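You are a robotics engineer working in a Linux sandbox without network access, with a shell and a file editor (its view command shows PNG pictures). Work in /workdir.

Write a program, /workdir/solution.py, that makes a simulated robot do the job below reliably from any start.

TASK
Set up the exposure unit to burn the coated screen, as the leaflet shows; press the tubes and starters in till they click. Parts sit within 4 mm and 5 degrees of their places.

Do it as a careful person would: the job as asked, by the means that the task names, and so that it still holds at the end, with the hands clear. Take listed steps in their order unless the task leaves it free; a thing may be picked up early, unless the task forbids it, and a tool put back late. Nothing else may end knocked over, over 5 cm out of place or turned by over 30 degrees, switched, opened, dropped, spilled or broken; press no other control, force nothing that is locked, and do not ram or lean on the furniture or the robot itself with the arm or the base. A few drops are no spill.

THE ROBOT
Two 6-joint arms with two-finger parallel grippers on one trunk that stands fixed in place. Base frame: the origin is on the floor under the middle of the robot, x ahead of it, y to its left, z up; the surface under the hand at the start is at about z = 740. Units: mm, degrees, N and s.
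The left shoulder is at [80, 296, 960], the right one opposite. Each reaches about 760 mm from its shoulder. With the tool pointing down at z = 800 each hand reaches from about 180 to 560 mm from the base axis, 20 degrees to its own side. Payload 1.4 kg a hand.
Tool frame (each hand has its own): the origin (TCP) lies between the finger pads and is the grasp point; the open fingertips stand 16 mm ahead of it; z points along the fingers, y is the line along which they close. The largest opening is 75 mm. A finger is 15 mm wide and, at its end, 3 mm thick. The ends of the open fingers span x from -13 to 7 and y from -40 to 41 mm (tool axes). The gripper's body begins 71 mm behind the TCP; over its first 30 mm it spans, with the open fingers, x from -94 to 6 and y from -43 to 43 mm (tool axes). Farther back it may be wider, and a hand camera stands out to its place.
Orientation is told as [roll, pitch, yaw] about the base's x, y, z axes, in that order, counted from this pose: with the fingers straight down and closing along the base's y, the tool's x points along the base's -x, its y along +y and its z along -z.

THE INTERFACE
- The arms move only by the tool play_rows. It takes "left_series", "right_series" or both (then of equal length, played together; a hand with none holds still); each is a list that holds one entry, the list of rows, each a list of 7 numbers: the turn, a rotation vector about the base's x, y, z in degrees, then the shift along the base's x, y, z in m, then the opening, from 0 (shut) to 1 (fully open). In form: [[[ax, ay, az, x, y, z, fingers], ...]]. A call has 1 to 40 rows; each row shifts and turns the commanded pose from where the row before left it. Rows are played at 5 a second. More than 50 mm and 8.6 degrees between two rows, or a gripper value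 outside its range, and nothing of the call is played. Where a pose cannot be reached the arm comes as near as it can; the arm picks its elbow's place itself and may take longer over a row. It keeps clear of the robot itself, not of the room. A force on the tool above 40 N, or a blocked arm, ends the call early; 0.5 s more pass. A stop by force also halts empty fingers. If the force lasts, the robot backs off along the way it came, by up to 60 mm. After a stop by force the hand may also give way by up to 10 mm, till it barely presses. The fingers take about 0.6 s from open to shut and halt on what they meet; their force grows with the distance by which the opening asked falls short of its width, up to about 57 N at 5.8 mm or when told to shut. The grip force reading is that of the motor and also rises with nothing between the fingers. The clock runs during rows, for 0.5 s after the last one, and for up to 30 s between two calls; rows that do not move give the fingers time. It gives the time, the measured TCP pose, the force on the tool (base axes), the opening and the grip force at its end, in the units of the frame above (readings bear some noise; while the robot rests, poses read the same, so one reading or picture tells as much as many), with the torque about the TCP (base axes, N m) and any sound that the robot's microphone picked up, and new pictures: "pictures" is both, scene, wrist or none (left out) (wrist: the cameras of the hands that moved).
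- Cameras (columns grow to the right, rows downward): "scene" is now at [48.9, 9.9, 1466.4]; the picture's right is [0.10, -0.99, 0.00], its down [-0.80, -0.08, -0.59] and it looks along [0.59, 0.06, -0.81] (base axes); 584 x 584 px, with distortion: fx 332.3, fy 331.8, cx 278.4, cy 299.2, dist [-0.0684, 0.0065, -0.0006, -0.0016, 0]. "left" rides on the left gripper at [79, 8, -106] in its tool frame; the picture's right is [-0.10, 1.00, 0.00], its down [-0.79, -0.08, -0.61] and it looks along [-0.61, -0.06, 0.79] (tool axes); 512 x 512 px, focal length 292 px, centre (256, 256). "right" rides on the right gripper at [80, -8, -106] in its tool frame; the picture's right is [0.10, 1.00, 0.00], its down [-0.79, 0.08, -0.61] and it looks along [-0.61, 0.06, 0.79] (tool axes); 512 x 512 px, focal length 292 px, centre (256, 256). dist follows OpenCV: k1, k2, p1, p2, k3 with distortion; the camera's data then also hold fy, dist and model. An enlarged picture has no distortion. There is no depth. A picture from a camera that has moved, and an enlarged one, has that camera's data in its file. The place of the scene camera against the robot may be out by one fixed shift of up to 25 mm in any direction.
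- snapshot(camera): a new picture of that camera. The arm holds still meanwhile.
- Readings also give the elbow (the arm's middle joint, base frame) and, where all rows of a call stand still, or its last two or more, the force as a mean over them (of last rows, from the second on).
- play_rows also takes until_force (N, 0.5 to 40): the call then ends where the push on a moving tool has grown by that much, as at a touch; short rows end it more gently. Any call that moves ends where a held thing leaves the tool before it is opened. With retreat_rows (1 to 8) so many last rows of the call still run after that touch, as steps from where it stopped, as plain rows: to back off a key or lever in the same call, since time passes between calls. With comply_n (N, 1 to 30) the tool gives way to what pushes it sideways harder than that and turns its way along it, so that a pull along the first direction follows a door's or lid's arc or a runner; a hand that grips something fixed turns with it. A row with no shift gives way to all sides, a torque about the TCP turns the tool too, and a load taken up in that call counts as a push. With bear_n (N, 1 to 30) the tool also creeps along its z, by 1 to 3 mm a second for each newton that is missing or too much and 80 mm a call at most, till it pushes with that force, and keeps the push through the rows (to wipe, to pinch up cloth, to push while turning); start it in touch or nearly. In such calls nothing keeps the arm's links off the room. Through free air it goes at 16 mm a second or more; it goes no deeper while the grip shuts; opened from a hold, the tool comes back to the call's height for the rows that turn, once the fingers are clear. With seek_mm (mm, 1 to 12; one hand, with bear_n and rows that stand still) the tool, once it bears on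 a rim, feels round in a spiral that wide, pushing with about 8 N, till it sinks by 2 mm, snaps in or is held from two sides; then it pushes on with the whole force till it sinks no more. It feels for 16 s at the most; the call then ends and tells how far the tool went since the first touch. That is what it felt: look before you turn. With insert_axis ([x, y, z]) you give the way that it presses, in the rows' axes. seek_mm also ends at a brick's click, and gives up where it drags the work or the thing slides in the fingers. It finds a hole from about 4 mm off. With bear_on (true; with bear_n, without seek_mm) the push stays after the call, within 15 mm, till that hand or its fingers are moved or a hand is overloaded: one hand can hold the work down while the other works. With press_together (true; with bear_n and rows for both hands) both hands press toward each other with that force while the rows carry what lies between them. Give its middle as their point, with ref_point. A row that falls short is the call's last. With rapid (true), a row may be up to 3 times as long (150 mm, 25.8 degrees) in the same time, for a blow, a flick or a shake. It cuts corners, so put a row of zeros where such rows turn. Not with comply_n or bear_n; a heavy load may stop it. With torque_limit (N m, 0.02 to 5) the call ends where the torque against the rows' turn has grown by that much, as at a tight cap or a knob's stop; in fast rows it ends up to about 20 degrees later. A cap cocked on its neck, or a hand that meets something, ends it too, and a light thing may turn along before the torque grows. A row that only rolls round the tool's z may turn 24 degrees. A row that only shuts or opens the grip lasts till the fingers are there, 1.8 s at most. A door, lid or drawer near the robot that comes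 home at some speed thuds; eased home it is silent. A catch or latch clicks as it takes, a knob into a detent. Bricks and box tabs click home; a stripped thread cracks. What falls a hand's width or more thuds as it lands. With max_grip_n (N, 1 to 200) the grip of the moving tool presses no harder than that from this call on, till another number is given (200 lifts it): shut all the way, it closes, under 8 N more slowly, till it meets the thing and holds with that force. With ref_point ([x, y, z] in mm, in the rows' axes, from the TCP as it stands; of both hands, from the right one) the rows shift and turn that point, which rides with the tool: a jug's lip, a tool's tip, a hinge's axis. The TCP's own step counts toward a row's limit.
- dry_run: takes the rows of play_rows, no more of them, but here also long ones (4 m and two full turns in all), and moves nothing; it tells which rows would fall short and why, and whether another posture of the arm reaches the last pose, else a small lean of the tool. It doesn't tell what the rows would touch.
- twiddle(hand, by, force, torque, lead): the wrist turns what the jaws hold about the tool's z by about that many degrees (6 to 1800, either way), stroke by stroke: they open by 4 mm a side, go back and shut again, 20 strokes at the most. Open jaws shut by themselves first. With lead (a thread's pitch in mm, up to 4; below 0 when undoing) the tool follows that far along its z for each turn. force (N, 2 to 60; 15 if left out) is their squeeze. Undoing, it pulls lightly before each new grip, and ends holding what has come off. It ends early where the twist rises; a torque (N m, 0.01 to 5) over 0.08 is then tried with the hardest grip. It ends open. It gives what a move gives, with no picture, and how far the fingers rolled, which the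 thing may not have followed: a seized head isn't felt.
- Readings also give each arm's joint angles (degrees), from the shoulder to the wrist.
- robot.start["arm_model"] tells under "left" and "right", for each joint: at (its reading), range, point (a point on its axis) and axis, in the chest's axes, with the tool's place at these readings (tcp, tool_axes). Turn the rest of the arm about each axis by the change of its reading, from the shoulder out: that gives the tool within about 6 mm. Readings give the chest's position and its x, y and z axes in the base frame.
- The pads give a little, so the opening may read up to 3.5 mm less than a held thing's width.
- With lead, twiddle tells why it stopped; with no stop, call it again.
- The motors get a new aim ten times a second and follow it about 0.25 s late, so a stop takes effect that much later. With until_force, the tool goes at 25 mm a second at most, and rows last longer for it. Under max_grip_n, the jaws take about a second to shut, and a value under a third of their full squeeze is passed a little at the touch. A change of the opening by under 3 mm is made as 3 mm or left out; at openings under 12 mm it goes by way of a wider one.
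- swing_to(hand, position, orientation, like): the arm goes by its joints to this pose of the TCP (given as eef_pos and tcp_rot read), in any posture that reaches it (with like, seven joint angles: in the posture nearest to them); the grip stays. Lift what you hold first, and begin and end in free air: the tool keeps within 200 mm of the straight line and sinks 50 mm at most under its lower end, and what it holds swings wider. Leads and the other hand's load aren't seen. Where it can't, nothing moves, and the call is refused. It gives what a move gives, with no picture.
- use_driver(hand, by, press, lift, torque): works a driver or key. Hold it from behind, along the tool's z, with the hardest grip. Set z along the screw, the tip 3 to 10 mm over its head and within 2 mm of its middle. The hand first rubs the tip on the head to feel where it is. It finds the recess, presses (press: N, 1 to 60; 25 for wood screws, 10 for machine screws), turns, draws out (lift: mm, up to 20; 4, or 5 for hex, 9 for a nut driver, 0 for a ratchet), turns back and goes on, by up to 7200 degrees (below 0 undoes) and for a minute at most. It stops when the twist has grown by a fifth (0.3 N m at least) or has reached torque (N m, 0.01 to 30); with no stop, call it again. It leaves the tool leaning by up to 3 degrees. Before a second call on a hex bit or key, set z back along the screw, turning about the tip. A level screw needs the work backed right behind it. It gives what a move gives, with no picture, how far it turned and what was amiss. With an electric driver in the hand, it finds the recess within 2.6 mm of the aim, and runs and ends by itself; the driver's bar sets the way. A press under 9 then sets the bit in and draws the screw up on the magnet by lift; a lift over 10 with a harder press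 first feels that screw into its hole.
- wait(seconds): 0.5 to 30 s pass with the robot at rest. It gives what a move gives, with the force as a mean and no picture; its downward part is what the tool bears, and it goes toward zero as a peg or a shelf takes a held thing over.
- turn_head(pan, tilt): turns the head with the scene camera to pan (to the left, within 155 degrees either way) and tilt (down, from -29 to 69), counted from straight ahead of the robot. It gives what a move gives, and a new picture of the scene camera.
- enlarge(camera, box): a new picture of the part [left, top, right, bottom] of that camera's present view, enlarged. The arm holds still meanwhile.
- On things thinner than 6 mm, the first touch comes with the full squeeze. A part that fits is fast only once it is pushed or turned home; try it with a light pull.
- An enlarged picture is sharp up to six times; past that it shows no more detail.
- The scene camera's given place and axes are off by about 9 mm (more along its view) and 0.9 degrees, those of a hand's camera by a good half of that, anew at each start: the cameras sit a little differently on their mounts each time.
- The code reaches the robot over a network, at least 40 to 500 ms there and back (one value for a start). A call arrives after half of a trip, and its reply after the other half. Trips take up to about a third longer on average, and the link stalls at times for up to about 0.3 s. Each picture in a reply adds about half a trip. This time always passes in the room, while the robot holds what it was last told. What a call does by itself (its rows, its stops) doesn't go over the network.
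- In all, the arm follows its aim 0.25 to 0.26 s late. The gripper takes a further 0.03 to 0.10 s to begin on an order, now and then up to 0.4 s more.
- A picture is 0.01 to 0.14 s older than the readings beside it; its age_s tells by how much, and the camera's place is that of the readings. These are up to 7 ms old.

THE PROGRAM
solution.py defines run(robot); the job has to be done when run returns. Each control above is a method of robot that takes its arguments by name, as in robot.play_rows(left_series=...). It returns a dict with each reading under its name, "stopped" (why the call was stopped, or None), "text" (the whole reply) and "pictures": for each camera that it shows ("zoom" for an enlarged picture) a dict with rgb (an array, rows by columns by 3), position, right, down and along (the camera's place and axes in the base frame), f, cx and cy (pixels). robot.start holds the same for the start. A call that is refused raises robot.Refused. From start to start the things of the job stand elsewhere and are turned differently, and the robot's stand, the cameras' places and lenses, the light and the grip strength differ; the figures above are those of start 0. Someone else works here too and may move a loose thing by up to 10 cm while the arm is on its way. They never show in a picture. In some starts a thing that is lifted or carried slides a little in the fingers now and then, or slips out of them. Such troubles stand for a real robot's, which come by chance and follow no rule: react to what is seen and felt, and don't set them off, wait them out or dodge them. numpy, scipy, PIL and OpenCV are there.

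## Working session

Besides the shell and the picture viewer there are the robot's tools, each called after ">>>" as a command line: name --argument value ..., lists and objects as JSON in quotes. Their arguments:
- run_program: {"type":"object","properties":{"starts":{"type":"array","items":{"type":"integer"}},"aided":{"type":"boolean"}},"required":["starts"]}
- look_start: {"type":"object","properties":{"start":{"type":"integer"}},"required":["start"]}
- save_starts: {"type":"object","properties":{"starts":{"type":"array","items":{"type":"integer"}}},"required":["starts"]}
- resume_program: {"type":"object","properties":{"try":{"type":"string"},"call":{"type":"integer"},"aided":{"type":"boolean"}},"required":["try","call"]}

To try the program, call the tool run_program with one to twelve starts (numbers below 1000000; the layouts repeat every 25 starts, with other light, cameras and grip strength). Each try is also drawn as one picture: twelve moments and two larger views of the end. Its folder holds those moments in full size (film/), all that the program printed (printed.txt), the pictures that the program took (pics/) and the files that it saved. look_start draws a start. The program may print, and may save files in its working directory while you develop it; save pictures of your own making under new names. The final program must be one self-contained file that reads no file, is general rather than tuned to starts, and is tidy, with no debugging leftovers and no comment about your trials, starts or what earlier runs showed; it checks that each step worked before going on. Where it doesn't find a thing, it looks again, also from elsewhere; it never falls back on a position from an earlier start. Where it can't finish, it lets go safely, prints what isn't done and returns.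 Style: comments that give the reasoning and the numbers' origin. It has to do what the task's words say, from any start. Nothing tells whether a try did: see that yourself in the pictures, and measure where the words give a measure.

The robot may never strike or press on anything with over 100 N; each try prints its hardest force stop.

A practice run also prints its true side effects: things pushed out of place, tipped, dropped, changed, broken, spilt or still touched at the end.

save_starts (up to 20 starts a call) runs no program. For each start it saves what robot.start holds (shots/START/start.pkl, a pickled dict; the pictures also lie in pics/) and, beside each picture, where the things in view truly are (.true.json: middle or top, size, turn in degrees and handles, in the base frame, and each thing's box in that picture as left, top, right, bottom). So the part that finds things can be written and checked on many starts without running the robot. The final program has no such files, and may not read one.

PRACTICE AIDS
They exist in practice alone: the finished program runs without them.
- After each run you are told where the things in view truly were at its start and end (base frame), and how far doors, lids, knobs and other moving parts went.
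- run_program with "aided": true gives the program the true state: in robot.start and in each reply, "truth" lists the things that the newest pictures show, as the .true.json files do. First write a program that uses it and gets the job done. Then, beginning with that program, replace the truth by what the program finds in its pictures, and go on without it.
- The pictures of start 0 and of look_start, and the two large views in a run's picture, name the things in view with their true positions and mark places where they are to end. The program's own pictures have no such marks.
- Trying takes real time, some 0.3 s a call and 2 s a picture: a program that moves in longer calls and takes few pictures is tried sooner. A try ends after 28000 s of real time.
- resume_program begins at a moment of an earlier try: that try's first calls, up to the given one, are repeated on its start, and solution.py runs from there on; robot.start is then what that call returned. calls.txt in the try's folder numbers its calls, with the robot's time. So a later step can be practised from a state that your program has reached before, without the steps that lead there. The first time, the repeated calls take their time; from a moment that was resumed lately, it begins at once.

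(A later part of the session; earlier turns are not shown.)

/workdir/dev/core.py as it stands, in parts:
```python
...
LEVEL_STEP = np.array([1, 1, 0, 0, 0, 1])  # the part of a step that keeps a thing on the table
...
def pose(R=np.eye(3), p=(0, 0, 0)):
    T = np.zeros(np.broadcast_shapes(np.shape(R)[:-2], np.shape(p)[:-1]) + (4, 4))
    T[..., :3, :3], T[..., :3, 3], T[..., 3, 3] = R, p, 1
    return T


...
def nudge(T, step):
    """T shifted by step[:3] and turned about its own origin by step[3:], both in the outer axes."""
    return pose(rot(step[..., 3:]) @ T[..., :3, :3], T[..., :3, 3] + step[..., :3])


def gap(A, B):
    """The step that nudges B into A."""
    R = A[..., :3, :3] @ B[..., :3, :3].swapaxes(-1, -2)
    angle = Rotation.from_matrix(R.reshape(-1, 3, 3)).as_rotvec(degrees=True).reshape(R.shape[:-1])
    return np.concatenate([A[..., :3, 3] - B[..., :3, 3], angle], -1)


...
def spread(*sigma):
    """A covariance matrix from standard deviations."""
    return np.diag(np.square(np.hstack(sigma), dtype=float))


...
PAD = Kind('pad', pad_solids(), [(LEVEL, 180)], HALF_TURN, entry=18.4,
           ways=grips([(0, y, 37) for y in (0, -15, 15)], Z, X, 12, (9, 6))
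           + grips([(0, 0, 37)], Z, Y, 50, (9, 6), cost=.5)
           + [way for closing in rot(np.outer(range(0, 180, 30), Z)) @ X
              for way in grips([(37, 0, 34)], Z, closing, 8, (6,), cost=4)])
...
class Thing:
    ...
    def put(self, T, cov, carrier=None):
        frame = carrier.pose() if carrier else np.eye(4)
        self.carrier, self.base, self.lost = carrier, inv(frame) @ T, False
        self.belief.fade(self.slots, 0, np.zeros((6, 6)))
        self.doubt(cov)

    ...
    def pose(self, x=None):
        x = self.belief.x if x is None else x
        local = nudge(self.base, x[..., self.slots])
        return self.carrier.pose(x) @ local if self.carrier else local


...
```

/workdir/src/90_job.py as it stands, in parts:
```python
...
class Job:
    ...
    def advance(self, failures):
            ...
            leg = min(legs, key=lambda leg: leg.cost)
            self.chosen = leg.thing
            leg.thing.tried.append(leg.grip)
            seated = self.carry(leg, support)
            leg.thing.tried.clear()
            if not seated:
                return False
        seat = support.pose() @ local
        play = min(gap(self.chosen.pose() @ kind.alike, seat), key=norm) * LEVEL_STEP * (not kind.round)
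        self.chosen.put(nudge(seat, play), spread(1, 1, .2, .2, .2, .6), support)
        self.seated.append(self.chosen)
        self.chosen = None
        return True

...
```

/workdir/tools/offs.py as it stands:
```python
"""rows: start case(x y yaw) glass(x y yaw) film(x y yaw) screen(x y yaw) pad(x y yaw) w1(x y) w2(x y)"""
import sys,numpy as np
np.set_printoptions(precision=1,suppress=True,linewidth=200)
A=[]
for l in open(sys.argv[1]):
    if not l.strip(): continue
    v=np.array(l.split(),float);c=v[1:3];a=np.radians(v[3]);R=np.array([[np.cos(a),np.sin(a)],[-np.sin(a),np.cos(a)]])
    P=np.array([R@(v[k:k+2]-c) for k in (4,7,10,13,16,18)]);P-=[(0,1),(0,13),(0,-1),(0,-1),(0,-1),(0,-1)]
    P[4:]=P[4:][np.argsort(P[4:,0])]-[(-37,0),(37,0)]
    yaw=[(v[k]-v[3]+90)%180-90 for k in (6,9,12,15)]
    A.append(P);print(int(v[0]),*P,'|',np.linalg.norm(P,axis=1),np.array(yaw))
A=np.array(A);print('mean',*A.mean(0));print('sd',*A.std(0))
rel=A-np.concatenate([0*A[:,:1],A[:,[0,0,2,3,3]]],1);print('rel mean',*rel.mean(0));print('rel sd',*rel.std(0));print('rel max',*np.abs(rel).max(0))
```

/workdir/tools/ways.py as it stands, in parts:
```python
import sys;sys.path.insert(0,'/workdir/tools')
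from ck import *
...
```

```bash
cd /workdir && cat > /tmp/e.py <<'EOF'
import sys;sys.path.insert(0,"/workdir/tools");from ed import *
f='src/90_job.py'
sub(f,"""        play = min(gap(self.chosen.pose() @ kind.alike, seat), key=norm) * LEVEL_STEP * (not kind.round)
        self.chosen.put(nudge(seat, play), spread(1, 1, .2, .2, .2, .6), support)
""","""        if kind is PAD:  # it alone has more play in its seat, 1.5 mm and 2 degrees, than a look is in error
            seat = nudge(seat, min(gap(self.chosen.pose() @ kind.alike, seat), key=norm) * LEVEL_STEP)
        self.chosen.put(seat, spread(1, 1, .2, .2, .2, .6), support)
""")
EOF
python /tmp/e.py; python tools/build.py final; python tools/lint.py; grep -n "open(\|pickle\|/workdir\|start [0-9]\|run [0-9]\|truth" solution.py | grep -v "arm.open\|def open\|self.open"; for r in 103 106 107; do echo == $r; grep -n "offsets\|>> centre" runs/072_start$r/log.txt | sed 's/glass.*screen/screen/' | cut -c1-150; done
```

```text
2018 lines
unused local rest failures
material wood
1073:        """The fingers need 0.6 s for their whole way and may start 0.5 s late."""
== 103
1234:       offsets blind screen[1.5 0.1 0.2] pad[ 2.4 -1.6  0.4]
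1235:>> centre screen . c558 21:40:13
1239:       offsets before screen[ 1.6 -0.1  0.3] pad[ 1.9 -1.5  0. ]
1249:       offsets after screen[ 1.6 -0.1  0.3] pad[ 1.8 -1.6  0.4]
1253:       offsets before screen[ 1.7 -0.3  0.4] pad[ 2.  -1.8  0.3]
1263:       offsets after screen[ 1.7 -0.3  0.4] pad[ 2.3 -2.6  0.9]
1267:       offsets before screen[ 1.6 -1.   0.4] pad[ 2.9 -2.4  0.7]
1277:       offsets after screen[ 1.6 -1.   0.4] pad[ 1.5 -2.2  0.9]
1279:       offsets centred screen[ 1.6 -1.   0.4] pad[ 1.5 -2.2  0.9]
1353:       offsets blind screen[ 1.9 -1.1  0.4] pad[ 2.4 -1.4  0.4] weight[ 2.3 -1.2  0.1]
1354:>> centre pad . c608 21:41:48
1358:       offsets before screen[ 2.  -1.   0.5] pad[ 2.7 -1.3  0.5] weight[ 2.1 -1.7  0.4]
1368:       offsets after screen[ 2.  -1.   0.5] pad[ 2.7 -1.3  0.5] weight[-0.6 -2.7  1.5]
1372:       offsets before screen[ 2.  -1.1  0.6] pad[ 1.3 -2.3  0.7] weight[-0.  -2.9  1.4]
1382:       offsets after screen[ 2.  -1.1  0.6] pad[ 1.3 -2.3  0.7] weight[-1.  -2.8  1. ]
1386:       offsets before screen[ 1.9 -1.1  0.6] pad[ 0.2 -2.5  0.8] weight[-0.8 -2.9  1.1]
1396:       offsets after screen[ 1.9 -1.1  0.6] pad[ 0.2 -2.5  0.8] weight[-1.4 -3.9  1.8]
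1398:       offsets centred screen[ 1.9 -1.1  0.6] pad[ 0.2 -2.5  0.8] weight[-1.4 -3.9  1.8]
1469:       offsets blind screen[ 1.9 -1.   0.6] pad[-0.2 -2.2  0.8] weight[-0.3 -2.2  0.7] weight[-0.  -4.2  0.5]
1470:>> centre pad . c654 21:43:14
1474:       offsets before screen[ 1.9 -1.   0.6] pad[-0.2 -2.2  0.8] weight[-0.3 -2.1  0.7] weight[-0.6 -3.4  0.7]
1484:       offsets after screen[ 1.9 -1.   0.6] pad[-0.2 -2.2  0.8] weight[-0.3 -2.1  0.7] weight[ 0.4 -2.9  0.6]
1488:       offsets before screen[ 1.9 -1.   0.6] pad[-0.2 -2.   0.8] weight[-0.3 -2.   0.7] weight[ 0.2 -2.8  0.6]
1498:       offsets after screen[ 1.9 -1.   0.6] pad[-0.2 -2.   0.8] weight[-0.3 -2.   0.7] weight[-0.6 -2.   1.2]
1502:       offsets before screen[ 1.9 -1.1  0.6] pad[-0.3 -1.7  0.7] weight[-0.4 -1.7  0.7] weight[-0.4 -2.6  1.1]
1512:       offsets after screen[ 1.9 -1.1  0.6] pad[-0.3 -1.7  0.7] weight[-0.4 -1.7  0.7] weight[ 0.4 -3.   1.2]
1514:       offsets centred screen[ 1.9 -1.1  0.6] pad[-0.3 -1.7  0.7] weight[-0.4 -1.7  0.7] weight[ 0.4 -3.   1.2]
1532:       offsets end screen[ 1.9 -1.1  0.6] pad[-0.2 -1.7  0.7] weight[-0.3 -1.8  0.6] weight[-0.3 -1.7  0.8]
== 106
1197:       offsets blind screen[ 1.3 -0.8  0.3] pad[ 2.7 -0.8  0.2]
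1198:>> centre screen . c518 21:36:47
1202:       offsets before screen[ 1.1 -0.7  0.4] pad[2.3 0.  0.2]
1212:       offsets after screen[ 1.1 -0.7  0.4] pad[ 2.1 -0.2  0.8]
1216:       offsets before screen[ 0.8 -0.5  0.4] pad[2.3 0.  0.8]
1226:       offsets after screen[ 0.8 -0.5  0.4] pad[ 2.8 -0.5  1.3]
1230:       offsets before screen[ 0.8 -0.5  0.5] pad[ 2.6 -0.5  1.2]
1240:       offsets after screen[ 0.8 -0.5  0.5] pad[1.  0.3 1.1]
1242:       offsets centred screen[ 0.8 -0.5  0.5] pad[1.  0.3 1.1]
1320:       offsets blind screen[ 1.3 -0.4  0.5] pad[ 1.7 -0.3  0.5] weight[2.2 0.6 0.1]
1321:>> centre pad . c568 21:38:09
1325:       offsets before screen[ 1.3 -0.4  0.5] pad[ 1.7 -0.4  0.5] weight[2.4 0.8 0.3]
1335:       offsets after screen[ 1.3 -0.4  0.5] pad[ 1.7 -0.4  0.5] weight[1.3 0.6 0.9]
1340:       offsets centred screen[ 1.3 -0.4  0.5] pad[ 1.5 -0.3  0.5] weight[1.3 0.8 0.8]
1411:       offsets blind screen[ 1.2 -0.4  0.5] pad[ 1.5 -0.4  0.5] weight[1.5 0.7 0.5] weight[ 2.3 -1.7  0.7]
1412:>> centre pad . c601 21:39:07
1416:       offsets before screen[ 1.3 -0.4  0.5] pad[ 1.5 -0.3  0.5] weight[1.5 0.8 0.5] weight[ 2.3 -0.8  1. ]
1426:       offsets after screen[ 1.3 -0.4  0.5] pad[ 1.5 -0.3  0.5] weight[1.5 0.8 0.5] weight[ 1.4 -2.6  2.1]
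1430:       offsets before screen[ 1.2 -0.4  0.5] pad[ 1.9 -0.1  0.5] weight[1.9 0.9 0.5] weight[ 1.3 -2.6  1.5]
1440:       offsets after screen[ 1.2 -0.4  0.5] pad[ 1.9 -0.1  0.5] weight[1.9 0.9 0.5] weight[ 1.7 -1.3  1.6]
1444:       offsets before screen[ 1.2 -0.4  0.5] pad[2.  0.1 0.5] weight[2.  1.1 0.5] weight[ 1.6 -1.6  1.6]
1454:       offsets after screen[ 1.2 -0.4  0.5] pad[2.  0.1 0.5] weight[2.  1.1 0.5] weight[ 1.5 -0.6  1.1]
1456:       offsets centred screen[ 1.2 -0.4  0.5] pad[2.  0.1 0.5] weight[2.  1.1 0.5] weight[ 1.5 -0.6  1.1]
1474:       offsets end screen[ 1.2 -0.4  0.5] pad[ 1.8 -0.2  0.5] weight[1.8 0.9 0.5] weight[ 1.8 -1.3  0.5]
== 107
1293:       offsets blind screen[0.3 0.7 0.3] pad[ 2.6 -0.3 -0.1]
1294:>> centre screen . c568 21:38:23
1298:       offsets before screen[0.5 0.1 0.4] pad[2.1 0.1 0.4]
1308:       offsets after screen[0.5 0.1 0.4] pad[ 0.6 -0.3  1. ]
1313:       offsets centred screen[-0.4  0.   0.4] pad[ 0.8 -0.3  0.9]
1402:       offsets blind screen[0.1 0.3 0.5] pad[1.1 0.1 0.5] weight[2.3 1.1 0.1]
1403:>> centre pad . c606 21:39:12
1407:       offsets before screen[0.1 0.3 0.5] pad[1.2 0.1 0.5] weight[2.3 0.6 0.3]
1417:       offsets after screen[0.1 0.3 0.5] pad[1.2 0.1 0.5] weight[ 1.6 -0.7 -0. ]
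1422:       offsets centred screen[0.1 0.3 0.5] pad[1.2 0.6 0.5] weight[ 1.4 -0.2  0.1]
1551:       offsets blind screen[0.1 0.3 0.5] pad[1.7 0.9 0.5] weight[1.9 1.  0.6] weight[3.1 0.5 0.1]
1552:>> centre pad . c664 21:40:30
1556:       offsets before screen[0.1 0.3 0.5] pad[1.9 1.  0.5] weight[2.  1.  0.7] weight[ 2.7  0.8 -0.3]
1566:       offsets after screen[0.1 0.3 0.5] pad[1.9 1.  0.5] weight[2.  1.  0.7] weight[2.5 0.5 0.5]
1570:       offsets before screen[0.1 0.3 0.5] pad[1.8 1.3 0.5] weight[1.9 1.3 0.6] weight[2.5 0.6 0.8]
1580:       offsets after screen[0.1 0.3 0.5] pad[1.8 1.3 0.5] weight[1.9 1.3 0.6] weight[2.5 0.5 1.1]
1584:       offsets before screen[0.1 0.3 0.5] pad[2.  1.2 0.5] weight[2.1 0.9 0.6] weight[2.2 0.7 1.2]
1594:       offsets after screen[0.1 0.3 0.5] pad[2.  1.2 0.5] weight[2.1 0.9 0.6] weight[1.7 1.1 1.6]
1596:       offsets centred screen[0.1 0.3 0.5] pad[2.  1.2 0.5] weight[2.1 0.9 0.6] weight[1.7 1.1 1.6]
1614:       offsets end screen[0.1 0.3 0.5] pad[1.9 1.9 0.5] weight[1.9 1.6 0.6] weight[1.9 1.9 0.5]
```

>>> run_program --starts '[112,114,115,117,118,120,121,123,125,126,127,147]'

```text
start 112: the program ran to its end; ended at 1142 s after 737 calls; force stops 0; side effects: none; picture: runs/073_start112/film.png
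truly, at the start (base frame, mm): exposure case middle [582.0, 64.0, 772.0], turned 25.0 degrees; glass plate middle [729.0, 437.0, 764.0], turned -104.0 degrees; film positive middle [632.0, -171.0, 755.0], turned -159.0 degrees; coated screen middle [530.0, 483.0, 759.0], turned 95.0 degrees; pressure pad middle [755.0, -372.0, 771.0], turned -43.0 degrees; steel weight middle [500.0, 350.0, 767.0], turned -64.0 degrees; steel weight middle [416.0, 293.0, 767.0], turned 4.0 degrees; lamp tube middle [429.0, -220.0, 761.0], turned -90.0 degrees; lamp starter middle [615.0, -432.0, 759.0], turned 68.0 degrees; lamp tube middle [479.0, -259.0, 760.0], turned 84.0 degrees; lamp starter middle [413.0, -336.0, 759.0], turned 128.0 degrees; lamp tube middle [524.0, -431.0, 757.0], turned 75.0 degrees; lamp starter middle [457.0, -525.0, 750.0], turned -100.0 degrees; lamp board middle [570.0, -285.0, 750.0], turned -90.0 degrees; folded teal t-shirt middle [605.0, -679.0, 792.0], turned -90.0 degrees
truly, at the end (base frame, mm): exposure case middle [526.0, 105.0, 772.0], turned 26.0 degrees; glass plate middle [525.0, 105.0, 811.0], turned 26.0 degrees; film positive middle [519.0, 115.0, 806.0], turned 25.0 degrees; coated screen middle [527.0, 103.0, 811.0], turned 26.0 degrees; pressure pad middle [529.0, 102.0, 826.0], turned 26.0 degrees; steel weight middle [562.0, 118.0, 845.0], turned -52.0 degrees; steel weight middle [496.0, 86.0, 845.0], turned 79.0 degrees; lamp tube middle [524.0, 55.0, 768.0], turned -154.0 degrees; lamp starter middle [576.0, 181.0, 770.0], turned -70.0 degrees; lamp starter middle [596.0, 140.0, 770.0], turned -141.0 degrees; lamp tube middle [485.0, 136.0, 768.0], turned 26.0 degrees
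Trying again: something has slipped out of the right hand
The exposure unit is set up.

start 114: the program ran to its end; ended at 1084 s after 655 calls; force stops 0; side effects: none; picture: runs/073_start114/film.png
truly, at the start (base frame, mm): exposure case middle [532.0, 58.0, 772.0], turned -141.0 degrees; glass plate middle [639.0, 433.0, 764.0], turned 73.0 degrees; film positive middle [610.0, -200.0, 755.0], turned -99.0 degrees; coated screen middle [421.0, 506.0, 759.0], turned 162.0 degrees; pressure pad middle [676.0, -381.0, 772.0], turned 83.0 degrees; steel weight middle [446.0, 247.0, 767.0], turned -172.0 degrees; steel weight middle [354.0, 328.0, 767.0], turned -121.0 degrees; lamp tube middle [385.0, -241.0, 757.0], turned -157.0 degrees; lamp starter middle [341.0, -454.0, 750.0], turned -98.0 degrees; lamp tube middle [503.0, -421.0, 757.0], turned -93.0 degrees; lamp starter middle [506.0, -183.0, 759.0], turned 70.0 degrees; lamp tube middle [471.0, -221.0, 761.0], turned -90.0 degrees; lamp starter middle [382.0, -375.0, 759.0], turned -37.0 degrees; lamp board middle [515.0, -286.0, 750.0], turned -90.0 degrees; folded teal t-shirt middle [555.0, -679.0, 792.0], turned -90.0 degrees; folded teal t-shirt middle [562.0, -673.0, 771.0], turned -89.0 degrees
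truly, at the end (base frame, mm): exposure case middle [488.0, 42.0, 772.0], turned -160.0 degrees; glass plate middle [487.0, 41.0, 811.0], turned -160.0 degrees; film positive middle [492.0, 30.0, 806.0], turned -160.0 degrees; coated screen middle [486.0, 43.0, 811.0], turned -160.0 degrees; pressure pad middle [485.0, 42.0, 826.0], turned 20.0 degrees; steel weight middle [520.0, 55.0, 845.0], turned 178.0 degrees; steel weight middle [451.0, 30.0, 845.0], turned 13.0 degrees; lamp tube middle [526.0, 6.0, 768.0], turned -161.0 degrees; lamp starter middle [430.0, -28.0, 770.0], turned 86.0 degrees; lamp tube middle [496.0, 91.0, 768.0], turned -161.0 degrees; lamp starter middle [400.0, 57.0, 770.0], turned -71.0 degrees
The exposure unit is set up.

start 115: the program ran to its end; ended at 1332 s after 755 calls; force stops 0; side effects: none; picture: runs/073_start115/film.png
truly, at the start (base frame, mm): exposure case middle [529.0, 8.0, 772.0], turned -101.0 degrees; glass plate middle [726.0, 397.0, 764.0], turned 160.0 degrees; film positive middle [662.0, -249.0, 755.0], turned -96.0 degrees; coated screen middle [480.0, 448.0, 759.0], turned -124.0 degrees; pressure pad middle [726.0, -400.0, 772.0], turned -166.0 degrees; steel weight middle [545.0, 206.0, 767.0], turned -68.0 degrees; steel weight middle [634.0, 244.0, 767.0], turned -74.0 degrees; lamp tube middle [443.0, -237.0, 761.0], turned -96.0 degrees; lamp starter middle [451.0, -556.0, 750.0], turned -76.0 degrees; lamp tube middle [580.0, -390.0, 757.0], turned -91.0 degrees; lamp starter middle [508.0, -452.0, 759.0], turned 112.0 degrees; lamp tube middle [538.0, -247.0, 761.0], turned -96.0 degrees; lamp starter middle [447.0, -393.0, 759.0], turned 172.0 degrees; glass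 board middle [587.0, 325.0, 744.0], turned -91.0 degrees; lamp board middle [576.0, -316.0, 750.0], turned -96.0 degrees
truly, at the end (base frame, mm): exposure case middle [488.0, 48.0, 772.0], turned -87.0 degrees; glass plate middle [489.0, 48.0, 811.0], turned -86.0 degrees; film positive middle [501.0, 49.0, 806.0], turned -87.0 degrees; coated screen middle [487.0, 49.0, 811.0], turned 94.0 degrees; pressure pad middle [488.0, 50.0, 826.0], turned -86.0 degrees; steel weight middle [486.0, 86.0, 845.0], turned -80.0 degrees; steel weight middle [491.0, 13.0, 845.0], turned -124.0 degrees; lamp starter middle [494.0, -30.0, 770.0], turned -97.0 degrees; lamp tube middle [443.0, 70.0, 768.0], turned -87.0 degrees; lamp starter middle [449.0, -32.0, 770.0], turned -165.0 degrees
Trying again: the case is not where it was
The exposure unit is set up.

start 117: the program ran to its end; ended at 938 s after 606 calls; force stops 0; side effects: none; picture: runs/073_start117/film.png
truly, at the start (base frame, mm): exposure case middle [537.0, 29.0, 772.0], turned -95.0 degrees; glass plate middle [599.0, 330.0, 764.0], turned -90.0 degrees; film positive middle [591.0, -216.0, 755.0], turned -43.0 degrees; coated screen middle [413.0, 444.0, 759.0], turned 105.0 degrees; pressure pad middle [608.0, -402.0, 772.0], turned -4.0 degrees; steel weight middle [391.0, 227.0, 758.0], turned 130.0 degrees; steel weight middle [588.0, 486.0, 767.0], turned 37.0 degrees; lamp tube middle [379.0, -220.0, 761.0], turned -90.0 degrees; lamp starter middle [398.0, -379.0, 759.0], turned -31.0 degrees; lamp tube middle [427.0, -220.0, 761.0], turned -90.0 degrees; lamp starter middle [331.0, -140.0, 750.0], turned -169.0 degrees; lamp tube middle [475.0, -220.0, 761.0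], turned -90.0 degrees; lamp starter middle [419.0, -322.0, 759.0], turned -107.0 degrees; glass board middle [522.0, 416.0, 744.0], turned -88.0 degrees; lamp board middle [520.0, -285.0, 750.0], turned -90.0 degrees
truly, at the end (base frame, mm): exposure case middle [418.0, 47.0, 772.0], turned -84.0 degrees; glass plate middle [418.0, 48.0, 811.0], turned -84.0 degrees; film positive middle [430.0, 49.0, 806.0], turned -84.0 degrees; coated screen middle [416.0, 47.0, 811.0], turned -84.0 degrees; pressure pad middle [416.0, 46.0, 826.0], turned 96.0 degrees; steel weight middle [412.0, 82.0, 845.0], turned 118.0 degrees; steel weight middle [420.0, 8.0, 845.0], turned -48.0 degrees; lamp tube middle [371.0, 67.0, 768.0], turned -84.0 degrees; lamp starter middle [381.0, -34.0, 770.0], turned -123.0 degrees; lamp starter middle [471.0, -26.0, 770.0], turned 89.0 degrees; lamp starter middle [426.0, -30.0, 770.0], turned 86.0 degrees
The exposure unit is set up.

start 118: the program ran to its end; ended at 997 s after 691 calls; force stops 0; side effects: none; picture: runs/073_start118/film.png
truly, at the start (base frame, mm): exposure case middle [593.0, 6.0, 772.0], turned -109.0 degrees; glass plate middle [693.0, 363.0, 764.0], turned -170.0 degrees; film positive middle [614.0, -261.0, 755.0], turned 42.0 degrees; coated screen middle [415.0, 444.0, 759.0], turned 57.0 degrees; pressure pad middle [712.0, -433.0, 770.0], turned -156.0 degrees; steel weight middle [487.0, 190.0, 767.0], turned 84.0 degrees; steel weight middle [400.0, 200.0, 767.0], turned 123.0 degrees; lamp tube middle [373.0, -301.0, 761.0], turned -87.0 degrees; lamp starter middle [389.0, -493.0, 759.0], turned -34.0 degrees; lamp tube middle [500.0, -247.0, 757.0], turned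 99.0 degrees; lamp starter middle [315.0, -275.0, 750.0], turned -157.0 degrees; lamp tube middle [543.0, -449.0, 757.0], turned 74.0 degrees; lamp starter middle [432.0, -455.0, 759.0], turned -39.0 degrees; lamp board middle [517.0, -359.0, 750.0], turned -87.0 degrees; glass board middle [521.0, 334.0, 744.0], turned -91.0 degrees; folded teal t-shirt middle [555.0, -729.0, 792.0], turned -90.0 degrees
truly, at the end (base frame, mm): exposure case middle [453.0, 22.0, 772.0], turned -94.0 degrees; glass plate middle [455.0, 22.0, 811.0], turned -94.0 degrees; film positive middle [466.0, 21.0, 806.0], turned -94.0 degrees; coated screen middle [453.0, 21.0, 811.0], turned -94.0 degrees; pressure pad middle [452.0, 21.0, 826.0], turned 85.0 degrees; steel weight middle [448.0, -15.0, 845.0], turned 34.0 degrees; steel weight middle [455.0, 58.0, 845.0], turned 137.0 degrees; lamp tube middle [411.0, 48.0, 768.0], turned 87.0 degrees; lamp starter middle [449.0, -56.0, 770.0], turned 33.0 degrees; lamp starter middle [494.0, -59.0, 770.0], turned 154.0 degrees; lamp tube middle [501.0, 43.0, 768.0], turned -93.0 degrees; lamp starter middle [404.0, -53.0, 770.0], turned 44.0 degrees
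The exposure unit is set up.

start 120: the program ran to its end; ended at 880 s after 518 calls; force stops 0; side effects: none; picture: runs/073_start120/film.png
truly, at the start (base frame, mm): exposure case middle [379.0, -64.0, 772.0], turned -158.0 degrees; glass plate middle [505.0, 327.0, 764.0], turned -88.0 degrees; film positive middle [541.0, -342.0, 755.0], turned 11.0 degrees; coated screen middle [327.0, 326.0, 759.0], turned -100.0 degrees; pressure pad middle [577.0, -491.0, 772.0], turned -132.0 degrees; steel weight middle [279.0, 123.0, 763.0], turned -96.0 degrees; steel weight middle [392.0, 140.0, 767.0], turned -132.0 degrees; lamp tube middle [291.0, -322.0, 761.0], turned -87.0 degrees; lamp starter middle [394.0, -442.0, 759.0], turned -85.0 degrees; lamp tube middle [339.0, -320.0, 761.0], turned -87.0 degrees; lamp starter middle [334.0, -471.0, 759.0], turned 180.0 degrees; lamp tube middle [325.0, -513.0, 757.0], turned -170.0 degrees; lamp starter middle [440.0, -513.0, 759.0], turned 124.0 degrees; lamp board middle [435.0, -380.0, 750.0], turned -87.0 degrees; glass board middle [418.0, 263.0, 744.0], turned -100.0 degrees
truly, at the end (base frame, mm): exposure case middle [379.0, -64.0, 772.0], turned -158.0 degrees; glass plate middle [379.0, -65.0, 811.0], turned -157.0 degrees; film positive middle [384.0, -76.0, 806.0], turned -157.0 degrees; coated screen middle [379.0, -64.0, 811.0], turned 23.0 degrees; pressure pad middle [379.0, -63.0, 826.0], turned 23.0 degrees; steel weight middle [413.0, -49.0, 845.0], turned -33.0 degrees; steel weight middle [344.0, -77.0, 845.0], turned -28.0 degrees; lamp starter middle [307.0, -94.0, 770.0], turned -166.0 degrees; lamp starter middle [325.0, -136.0, 770.0], turned 178.0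 degrees; lamp tube middle [385.0, -14.0, 768.0], turned -158.0 degrees; lamp starter middle [290.0, -52.0, 770.0], turned 126.0 degrees
Trying again: something has slipped out of the right hand
The exposure unit is set up.

start 121: the program ran to its end; ended at 1215 s after 606 calls; force stops 0; side effects: none; picture: runs/073_start121/film.png
truly, at the start (base frame, mm): exposure case middle [519.0, 66.0, 772.0], turned 75.0 degrees; glass plate middle [670.0, 439.0, 764.0], turned 165.0 degrees; film positive middle [604.0, -182.0, 755.0], turned -85.0 degrees; coated screen middle [444.0, 486.0, 759.0], turned -36.0 degrees; pressure pad middle [779.0, -303.0, 763.0], turned -99.0 degrees; steel weight middle [425.0, 336.0, 767.0], turned 27.0 degrees; steel weight middle [358.0, 315.0, 767.0], turned 80.0 degrees; lamp tube middle [386.0, -210.0, 761.0], turned -85.0 degrees; lamp starter middle [559.0, -330.0, 759.0], turned -135.0 degrees; lamp tube middle [433.0, -206.0, 761.0], turned -85.0 degrees; lamp starter middle [386.0, -409.0, 759.0], turned -58.0 degrees; lamp tube middle [481.0, -202.0, 761.0], turned -85.0 degrees; lamp starter middle [453.0, -319.0, 759.0], turned 152.0 degrees; glass board middle [520.0, 415.0, 744.0], turned -95.0 degrees; lamp board middle [531.0, -263.0, 750.0], turned -85.0 degrees; folded teal t-shirt middle [555.0, -679.0, 792.0], turned -90.0 degrees
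truly, at the end (base frame, mm): exposure case middle [438.0, 107.0, 772.0], turned 75.0 degrees; glass plate middle [437.0, 106.0, 811.0], turned 76.0 degrees; film positive middle [426.0, 110.0, 806.0], turned 77.0 degrees; coated screen middle [440.0, 105.0, 811.0], turned 76.0 degrees; pressure pad middle [439.0, 104.0, 826.0], turned 76.0 degrees; steel weight middle [448.0, 140.0, 845.0], turned 29.0 degrees; steel weight middle [430.0, 68.0, 845.0], turned -39.0 degrees; lamp tube middle [475.0, 72.0, 768.0], turned -104.0 degrees; lamp tube middle [431.0, 84.0, 768.0], turned -105.0 degrees; lamp starter middle [413.0, 194.0, 770.0], turned -129.0 degrees; lamp tube middle [388.0, 95.0, 768.0], turned 75.0 degrees
Trying again: the film is not where it was
The exposure unit is set up.

start 123: the program ran to its end; ended at 874 s after 634 calls; force stops 0; side effects: none; picture: runs/073_start123/film.png
truly, at the start (base frame, mm): exposure case middle [463.0, -33.0, 772.0], turned 3.0 degrees; glass plate middle [550.0, 373.0, 764.0], turned -112.0 degrees; film positive middle [557.0, -240.0, 755.0], turned -129.0 degrees; coated screen middle [358.0, 297.0, 759.0], turned -82.0 degrees; pressure pad middle [628.0, -459.0, 772.0], turned 176.0 degrees; steel weight middle [349.0, 161.0, 767.0], turned 145.0 degrees; steel weight middle [545.0, 128.0, 767.0], turned -115.0 degrees; lamp tube middle [312.0, -273.0, 757.0], turned 89.0 degrees; lamp starter middle [526.0, -416.0, 759.0], turned 48.0 degrees; lamp tube middle [382.0, -318.0, 761.0], turned -90.0 degrees; lamp starter middle [426.0, -527.0, 759.0], turned 135.0 degrees; lamp tube middle [430.0, -318.0, 761.0], turned -90.0 degrees; lamp starter middle [438.0, -596.0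, 750.0], turned -135.0 degrees; lamp board middle [475.0, -384.0, 750.0], turned -90.0 degrees; glass board middle [463.0, 267.0, 744.0], turned -82.0 degrees
truly, at the end (base frame, mm): exposure case middle [463.0, -33.0, 772.0], turned 3.0 degrees; glass plate middle [463.0, -32.0, 811.0], turned 3.0 degrees; film positive middle [463.0, -20.0, 806.0], turned 4.0 degrees; coated screen middle [462.0, -33.0, 811.0], turned -177.0 degrees; pressure pad middle [461.0, -33.0, 826.0], turned -177.0 degrees; steel weight middle [424.0, -35.0, 845.0], turned 89.0 degrees; steel weight middle [498.0, -31.0, 845.0], turned -110.0 degrees; lamp tube middle [437.0, 12.0, 768.0], turned 3.0 degrees; lamp starter middle [541.0, -28.0, 770.0], turned -131.0 degrees; lamp tube middle [441.0, -78.0, 768.0], turned 3.0 degrees; lamp starter middle [539.0, 17.0, 770.0], turned -66.0 degrees
The exposure unit is set up.

start 125: the program ran to its end; ended at 1043 s after 544 calls; force stops 0; side effects: none; picture: runs/073_start125/film.png
truly, at the start (base frame, mm): exposure case middle [482.0, 80.0, 772.0], turned -161.0 degrees; glass plate middle [542.0, 378.0, 764.0], turned -81.0 degrees; film positive middle [558.0, -153.0, 755.0], turned -71.0 degrees; coated screen middle [361.0, 467.0, 759.0], turned -94.0 degrees; pressure pad middle [647.0, -349.0, 771.0], turned -160.0 degrees; steel weight middle [377.0, 355.0, 767.0], turned 18.0 degrees; steel weight middle [309.0, 309.0, 767.0], turned -22.0 degrees; lamp tube middle [324.0, -205.0, 761.0], turned -89.0 degrees; lamp starter middle [303.0, -395.0, 759.0], turned -23.0 degrees; lamp tube middle [372.0, -204.0, 761.0], turned -89.0 degrees; lamp starter middle [403.0, -432.0, 755.0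], turned -117.0 degrees; lamp tube middle [328.0, -304.0, 757.0], turned 176.0 degrees; lamp starter middle [488.0, -304.0, 759.0], turned -102.0 degrees; lamp board middle [465.0, -268.0, 750.0], turned -89.0 degrees; glass board middle [457.0, 415.0, 744.0], turned -94.0 degrees; folded teal t-shirt middle [505.0, -679.0, 792.0], turned -90.0 degrees
truly, at the end (base frame, mm): exposure case middle [482.0, 80.0, 772.0], turned -161.0 degrees; glass plate middle [482.0, 79.0, 811.0], turned -160.0 degrees; film positive middle [486.0, 68.0, 806.0], turned -161.0 degrees; coated screen middle [481.0, 81.0, 811.0], turned -160.0 degrees; pressure pad middle [481.0, 82.0, 826.0], turned -160.0 degrees; steel weight middle [516.0, 95.0, 845.0], turned 40.0 degrees; steel weight middle [446.0, 69.0, 845.0], turned 58.0 degrees; lamp starter middle [393.0, 96.0, 770.0], turned 29.0 degrees; lamp starter middle [423.0, 11.0, 770.0], turned 84.0 degrees; lamp starter middle [408.0, 53.0, 770.0], turned 26.0 degrees
The exposure unit is set up.

start 126: the program ran to its end; ended at 1030 s after 576 calls; force stops 0; side effects: none; picture: runs/073_start126/film.png
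truly, at the start (base frame, mm): exposure case middle [474.0, -16.0, 772.0], turned -16.0 degrees; glass plate middle [544.0, 308.0, 764.0], turned -88.0 degrees; film positive middle [579.0, -224.0, 755.0], turned 173.0 degrees; coated screen middle [363.0, 426.0, 759.0], turned 178.0 degrees; pressure pad middle [600.0, -438.0, 772.0], turned -148.0 degrees; steel weight middle [311.0, 208.0, 767.0], turned -141.0 degrees; steel weight middle [371.0, 179.0, 767.0], turned 159.0 degrees; lamp tube middle [337.0, -255.0, 761.0], turned -91.0 degrees; lamp starter middle [431.0, -274.0, 759.0], turned 68.0 degrees; lamp tube middle [385.0, -256.0, 761.0], turned -91.0 degrees; lamp starter middle [406.0, -557.0, 750.0], turned -82.0 degrees; lamp tube middle [508.0, -452.0, 757.0], turned 91.0 degrees; lamp starter middle [361.0, -458.0, 759.0], turned 14.0 degrees; lamp board middle [477.0, -322.0, 750.0], turned -91.0 degrees; folded teal t-shirt middle [505.0, -729.0, 792.0], turned -90.0 degrees; folded teal t-shirt middle [512.0, -723.0, 771.0], turned -89.0 degrees
truly, at the end (base frame, mm): exposure case middle [474.0, -16.0, 772.0], turned -16.0 degrees; glass plate middle [474.0, -15.0, 811.0], turned -16.0 degrees; film positive middle [477.0, -4.0, 806.0], turned -17.0 degrees; coated screen middle [473.0, -17.0, 811.0], turned -16.0 degrees; pressure pad middle [473.0, -16.0, 826.0], turned -16.0 degrees; steel weight middle [510.0, -26.0, 845.0], turned 160.0 degrees; steel weight middle [438.0, -6.0, 845.0], turned 171.0 degrees; lamp tube middle [451.0, -9.0, 768.0], turned 164.0 degrees; lamp starter middle [538.0, -80.0, 770.0], turned 25.0 degrees; lamp tube middle [439.0, -52.0, 768.0], turned 164.0 degrees; lamp tube middle [463.0, 35.0,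 768.0], turned 164.0 degrees
The exposure unit is set up.

start 127: the program ran to its end; ended at 1001 s after 602 calls; force stops 0; side effects: none; picture: runs/073_start127/film.png
truly, at the start (base frame, mm): exposure case middle [492.0, 116.0, 772.0], turned 150.0 degrees; glass plate middle [621.0, 473.0, 764.0], turned 155.0 degrees; film positive middle [563.0, -170.0, 755.0], turned -90.0 degrees; coated screen middle [347.0, 504.0, 759.0], turned 102.0 degrees; pressure pad middle [682.0, -324.0, 770.0], turned 141.0 degrees; steel weight middle [419.0, 307.0, 767.0], turned -83.0 degrees; steel weight middle [295.0, 316.0, 767.0], turned -62.0 degrees; lamp tube middle [344.0, -178.0, 761.0], turned -90.0 degrees; lamp starter middle [465.0, -217.0, 759.0], turned 62.0 degrees; lamp tube middle [392.0, -179.0, 761.0], turned -90.0 degrees; lamp starter middle [403.0, -380.0, 759.0], turned 171.0 degrees; lamp tube middle [508.0, -315.0, 757.0], turned -118.0 degrees; lamp starter middle [423.0, -319.0, 759.0], turned -9.0 degrees; glass board middle [454.0, 438.0, 744.0], turned -89.0 degrees; lamp board middle [484.0, -244.0, 750.0], turned -90.0 degrees; folded teal t-shirt middle [505.0, -629.0, 792.0], turned -90.0 degrees
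truly, at the end (base frame, mm): exposure case middle [492.0, 116.0, 772.0], turned 150.0 degrees; glass plate middle [492.0, 116.0, 811.0], turned 150.0 degrees; film positive middle [486.0, 107.0, 806.0], turned 150.0 degrees; coated screen middle [493.0, 118.0, 811.0], turned -30.0 degrees; pressure pad middle [493.0, 118.0, 826.0], turned 149.0 degrees; steel weight middle [526.0, 98.0, 845.0], turned -159.0 degrees; steel weight middle [462.0, 137.0, 845.0], turned -53.0 degrees; lamp starter middle [402.0, 116.0, 770.0], turned -26.0 degrees; lamp starter middle [447.0, 194.0, 770.0], turned 143.0 degrees; lamp starter middle [425.0, 155.0, 770.0], turned 58.0 degrees
The exposure unit is set up.

start 147: the program ran to its end; ended at 905 s after 612 calls; force stops 0; side effects: none; picture: runs/073_start147/film.png
truly, at the start (base frame, mm): exposure case middle [471.0, 84.0, 772.0], turned 151.0 degrees; glass plate middle [629.0, 513.0, 764.0], turned -17.0 degrees; film positive middle [642.0, -174.0, 755.0], turned 89.0 degrees; coated screen middle [398.0, 544.0, 759.0], turned 102.0 degrees; pressure pad middle [659.0, -331.0, 772.0], turned 177.0 degrees; steel weight middle [450.0, 296.0, 767.0], turned -99.0 degrees; steel weight middle [354.0, 321.0, 767.0], turned -171.0 degrees; lamp tube middle [383.0, -171.0, 761.0], turned -91.0 degrees; lamp starter middle [312.0, -482.0, 750.0], turned -117.0 degrees; lamp tube middle [478.0, -228.0, 761.0], turned -95.0 degrees; lamp starter middle [411.0, -276.0, 759.0], turned -46.0 degrees; lamp tube middle [489.0, -350.0, 757.0], turned -177.0 degrees; lamp starter middle [605.0, -32.0, 750.0], turned -117.0 degrees; glass board middle [510.0, 440.0, 744.0], turned -92.0 degrees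; lamp board middle [522.0, -237.0, 750.0], turned -91.0 degrees; folded teal t-shirt middle [555.0, -629.0, 792.0], turned -90.0 degrees
truly, at the end (base frame, mm): exposure case middle [471.0, 84.0, 772.0], turned 151.0 degrees; glass plate middle [470.0, 83.0, 811.0], turned 151.0 degrees; film positive middle [465.0, 73.0, 806.0], turned 151.0 degrees; coated screen middle [471.0, 85.0, 811.0], turned -29.0 degrees; pressure pad middle [470.0, 85.0, 826.0], turned 152.0 degrees; steel weight middle [502.0, 68.0, 845.0], turned -84.0 degrees; steel weight middle [437.0, 103.0, 845.0], turned -155.0 degrees; lamp starter middle [402.0, 122.0, 770.0], turned 150.0 degrees; lamp starter middle [424.0, 161.0, 770.0], turned 3.0 degrees; lamp starter middle [380.0, 82.0, 770.0], turned -101.0 degrees
The exposure unit is set up.
```

```bash
cd /workdir && cat > /tmp/o73.txt <<'EOF'
112 526 105 26 525 105 26 519 115 25 527 103 26 529 102 26 562 118 496 86
114 488 42 -160 487 41 -160 492 30 -160 486 43 -160 485 42 20 520 55 451 30
115 488 48 -87 489 48 -86 501 49 -87 487 49 94 488 50 -86 486 86 491 13
117 418 47 -84 418 48 -84 430 49 -84 416 47 -84 416 46 96 412 82 420 8
118 453 22 -94 455 22 -94 466 21 -94 453 21 -94 452 21 85 448 -15 455 58
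120 379 -64 -158 379 -65 -157 384 -76 -157 379 -64 23 379 -63 23 413 -49 344 -77
121 438 107 75 437 106 76 426 110 77 440 105 76 439 104 76 448 140 430 68
123 463 -33 3 463 -32 3 463 -20 4 462 -33 -177 461 -33 -177 424 -35 498 -31
125 482 80 -161 482 79 -160 486 68 -161 481 81 -160 481 82 -160 516 95 446 69
126 474 -16 -16 474 -15 -16 477 -4 -17 473 -17 -16 473 -16 -16 510 -26 438 -6
127 492 116 150 492 116 150 486 107 150 493 118 -30 493 118 149 526 98 462 137
147 471 84 151 470 83 151 465 73 151 471 85 -29 470 85 152 502 68 437 103
EOF
python tools/offs.py /tmp/o73.txt; ls runs/073_start112 runs/073_start112/film; for s in 112 120; do grep -c . runs/073_start$s/calls.txt; grep -n -i "thud\|snap\|click" runs/073_start$s/calls.txt | cut -c1-160 | head -12; done
```

```text
112 [-0.9 -0.6] [-1.9 -0.9] [ 0.  -1.2] [ 1.4 -3. ] [ 1.7 -2.9] [ 1.1 -3.1] | [1.1 2.1 1.2 3.3 3.4 3.3] [ 0. -1.  0.  0.]
114 [ 1.3 -0.4] [ 0.3 -0.4] [ 1.5 -0.6] [ 2.8 -0. ] [ 2.5 -0.3] [ 1.9 -0.4] | [1.3 0.5 1.7 2.8 2.5 1.9] [0. 0. 0. 0.]
115 [ 0.1 -0. ] [-0.3  0. ] [-1.1  0.1] [-2.   1.1] [-1.1  1. ] [-1.9  2.2] | [0.1 0.3 1.1 2.3 1.4 2.9] [1. 0. 1. 1.]
117 [-1.  -0.9] [-0.7 -0.9] [-0.2 -1. ] [ 0.8 -1.1] [ 1.6 -1.3] [ 2.  -1.1] | [1.3 1.1 1.  1.3 2.  2.3] [0. 0. 0. 0.]
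118 [-0.1  1. ] [0.1 0. ] [1.  1.1] [1.1 0.1] [0.9 0.5] [ 0.3 -1.4] | [1.  0.1 1.5 1.1 1.1 1.4] [ 0.  0.  0. -1.]
120 [ 0.4 -0.1] [-0.1 -0. ] [0. 1.] [-0.4  0.1] [-0.1 -0.2] [ 0.3 -0.1] | [0.4 0.1 1.  0.4 0.2 0.3] [1. 1. 1. 1.]
121 [-1.2 -0.3] [-0.2 -0.6] [-1.4 -1.4] [-2.6 -0.7] [-2.7 -1.4] [-2.5 -0.1] | [1.3 0.7 2.  2.7 3.1 2.5] [1. 2. 1. 1.]
123 [ 0.1 -0. ] [ 0.7 -0. ] [-1.   1.1] [-2.   1.1] [-2.1  1. ] [-1.9  1.2] | [0.1 0.7 1.5 2.3 2.3 2.3] [0. 1. 0. 0.]
125 [ 0.3 -0.1] [ 0.1 -0.4] [ 0.6 -0.3] [ 0.3 -1.2] [-0.  -2.1] [ 0.6 -0.3] | [0.3 0.4 0.7 1.3 2.1 0.7] [1. 0. 1. 1.]
126 [-0.3 -0. ] [-0.4 -0.6] [-0.7 -0.2] [-1.   0.7] [-0.4  0.7] [0.4 1.3] | [0.3 0.8 0.7 1.2 0.8 1.4] [ 0. -1.  0.  0.]
127 [ 0. -1.] [ 0.7 -2.2] [ 0.1 -1.2] [ 0.1 -1.2] [-1.4 -0.4] [-0.5 -2.2] | [1.  2.3 1.2 1.2 1.5 2.2] [ 0.  0.  0. -1.]
147 [0.4 0.4] [-0.1 -0.5] [0.5 0.1] [1.4 0.6] [ 2.1 -0. ] [1.9 0.9] | [0.5 0.5 0.5 1.5 2.1 2.1] [0. 0. 0. 1.]
mean [-0.1 -0.2] [-0.2 -0.5] [-0.  -0.2] [-0.  -0.3] [ 0.1 -0.4] [ 0.1 -0.3]
sd [0.7 0.5] [0.7 0.6] [0.8 0.9] [1.6 1.2] [1.6 1.2] [1.5 1.5]
rel mean [-0.1 -0.2] [-0.1 -0.4] [ 0.  -0.1] [ 0.  -0.1] [ 0.1 -0.1] [0.1 0. ]
rel sd [0.7 0.5] [0.6 0.4] [0.7 0.6] [0.9 0.9] [0.7 0.4] [0.7 0.7]
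rel max [1.3 1. ] [1.  1.2] [1.1 1.2] [1.4 1.8] [1.6 0.9] [1.3 1.5]
runs/073_start112:
calls.txt
film
film.png
pics
printed.txt
solution.py

runs/073_start112/film:
00_0s.png
01_37s.png
02_69s.png
03_114s.png
04_194s.png
05_281s.png
06_394s.png
07_491s.png
08_677s.png
09_910s.png
10_1020s.png
11_1142s.png
737
35:35 69.4 s snapshot
110:110 259.9 s snapshot
138:138 296.6 s snapshot
140:140 298.2 s snapshot
168:168 337.3 s snapshot
222:222 421.7 s snapshot
224:224 423.1 s snapshot
308:308 561.1 s snapshot
310:310 562.5 s snapshot
383:383 675.8 s snapshot
385:385 677.2 s snapshot
549:549 899.7 s snapshot
518
28:28 51.8 s snapshot
33:33 70.7 s snapshot
35:35 77.7 s snapshot
76:76 174.0 s snapshot
78:78 175.9 s snapshot
106:106 214.9 s snapshot
108:108 216.8 s snapshot
140:140 262.9 s snapshot
142:142 264.8 s snapshot
244:244 432.6 s snapshot
246:246 434.5 s snapshot
362:362 627.2 s snapshot
```

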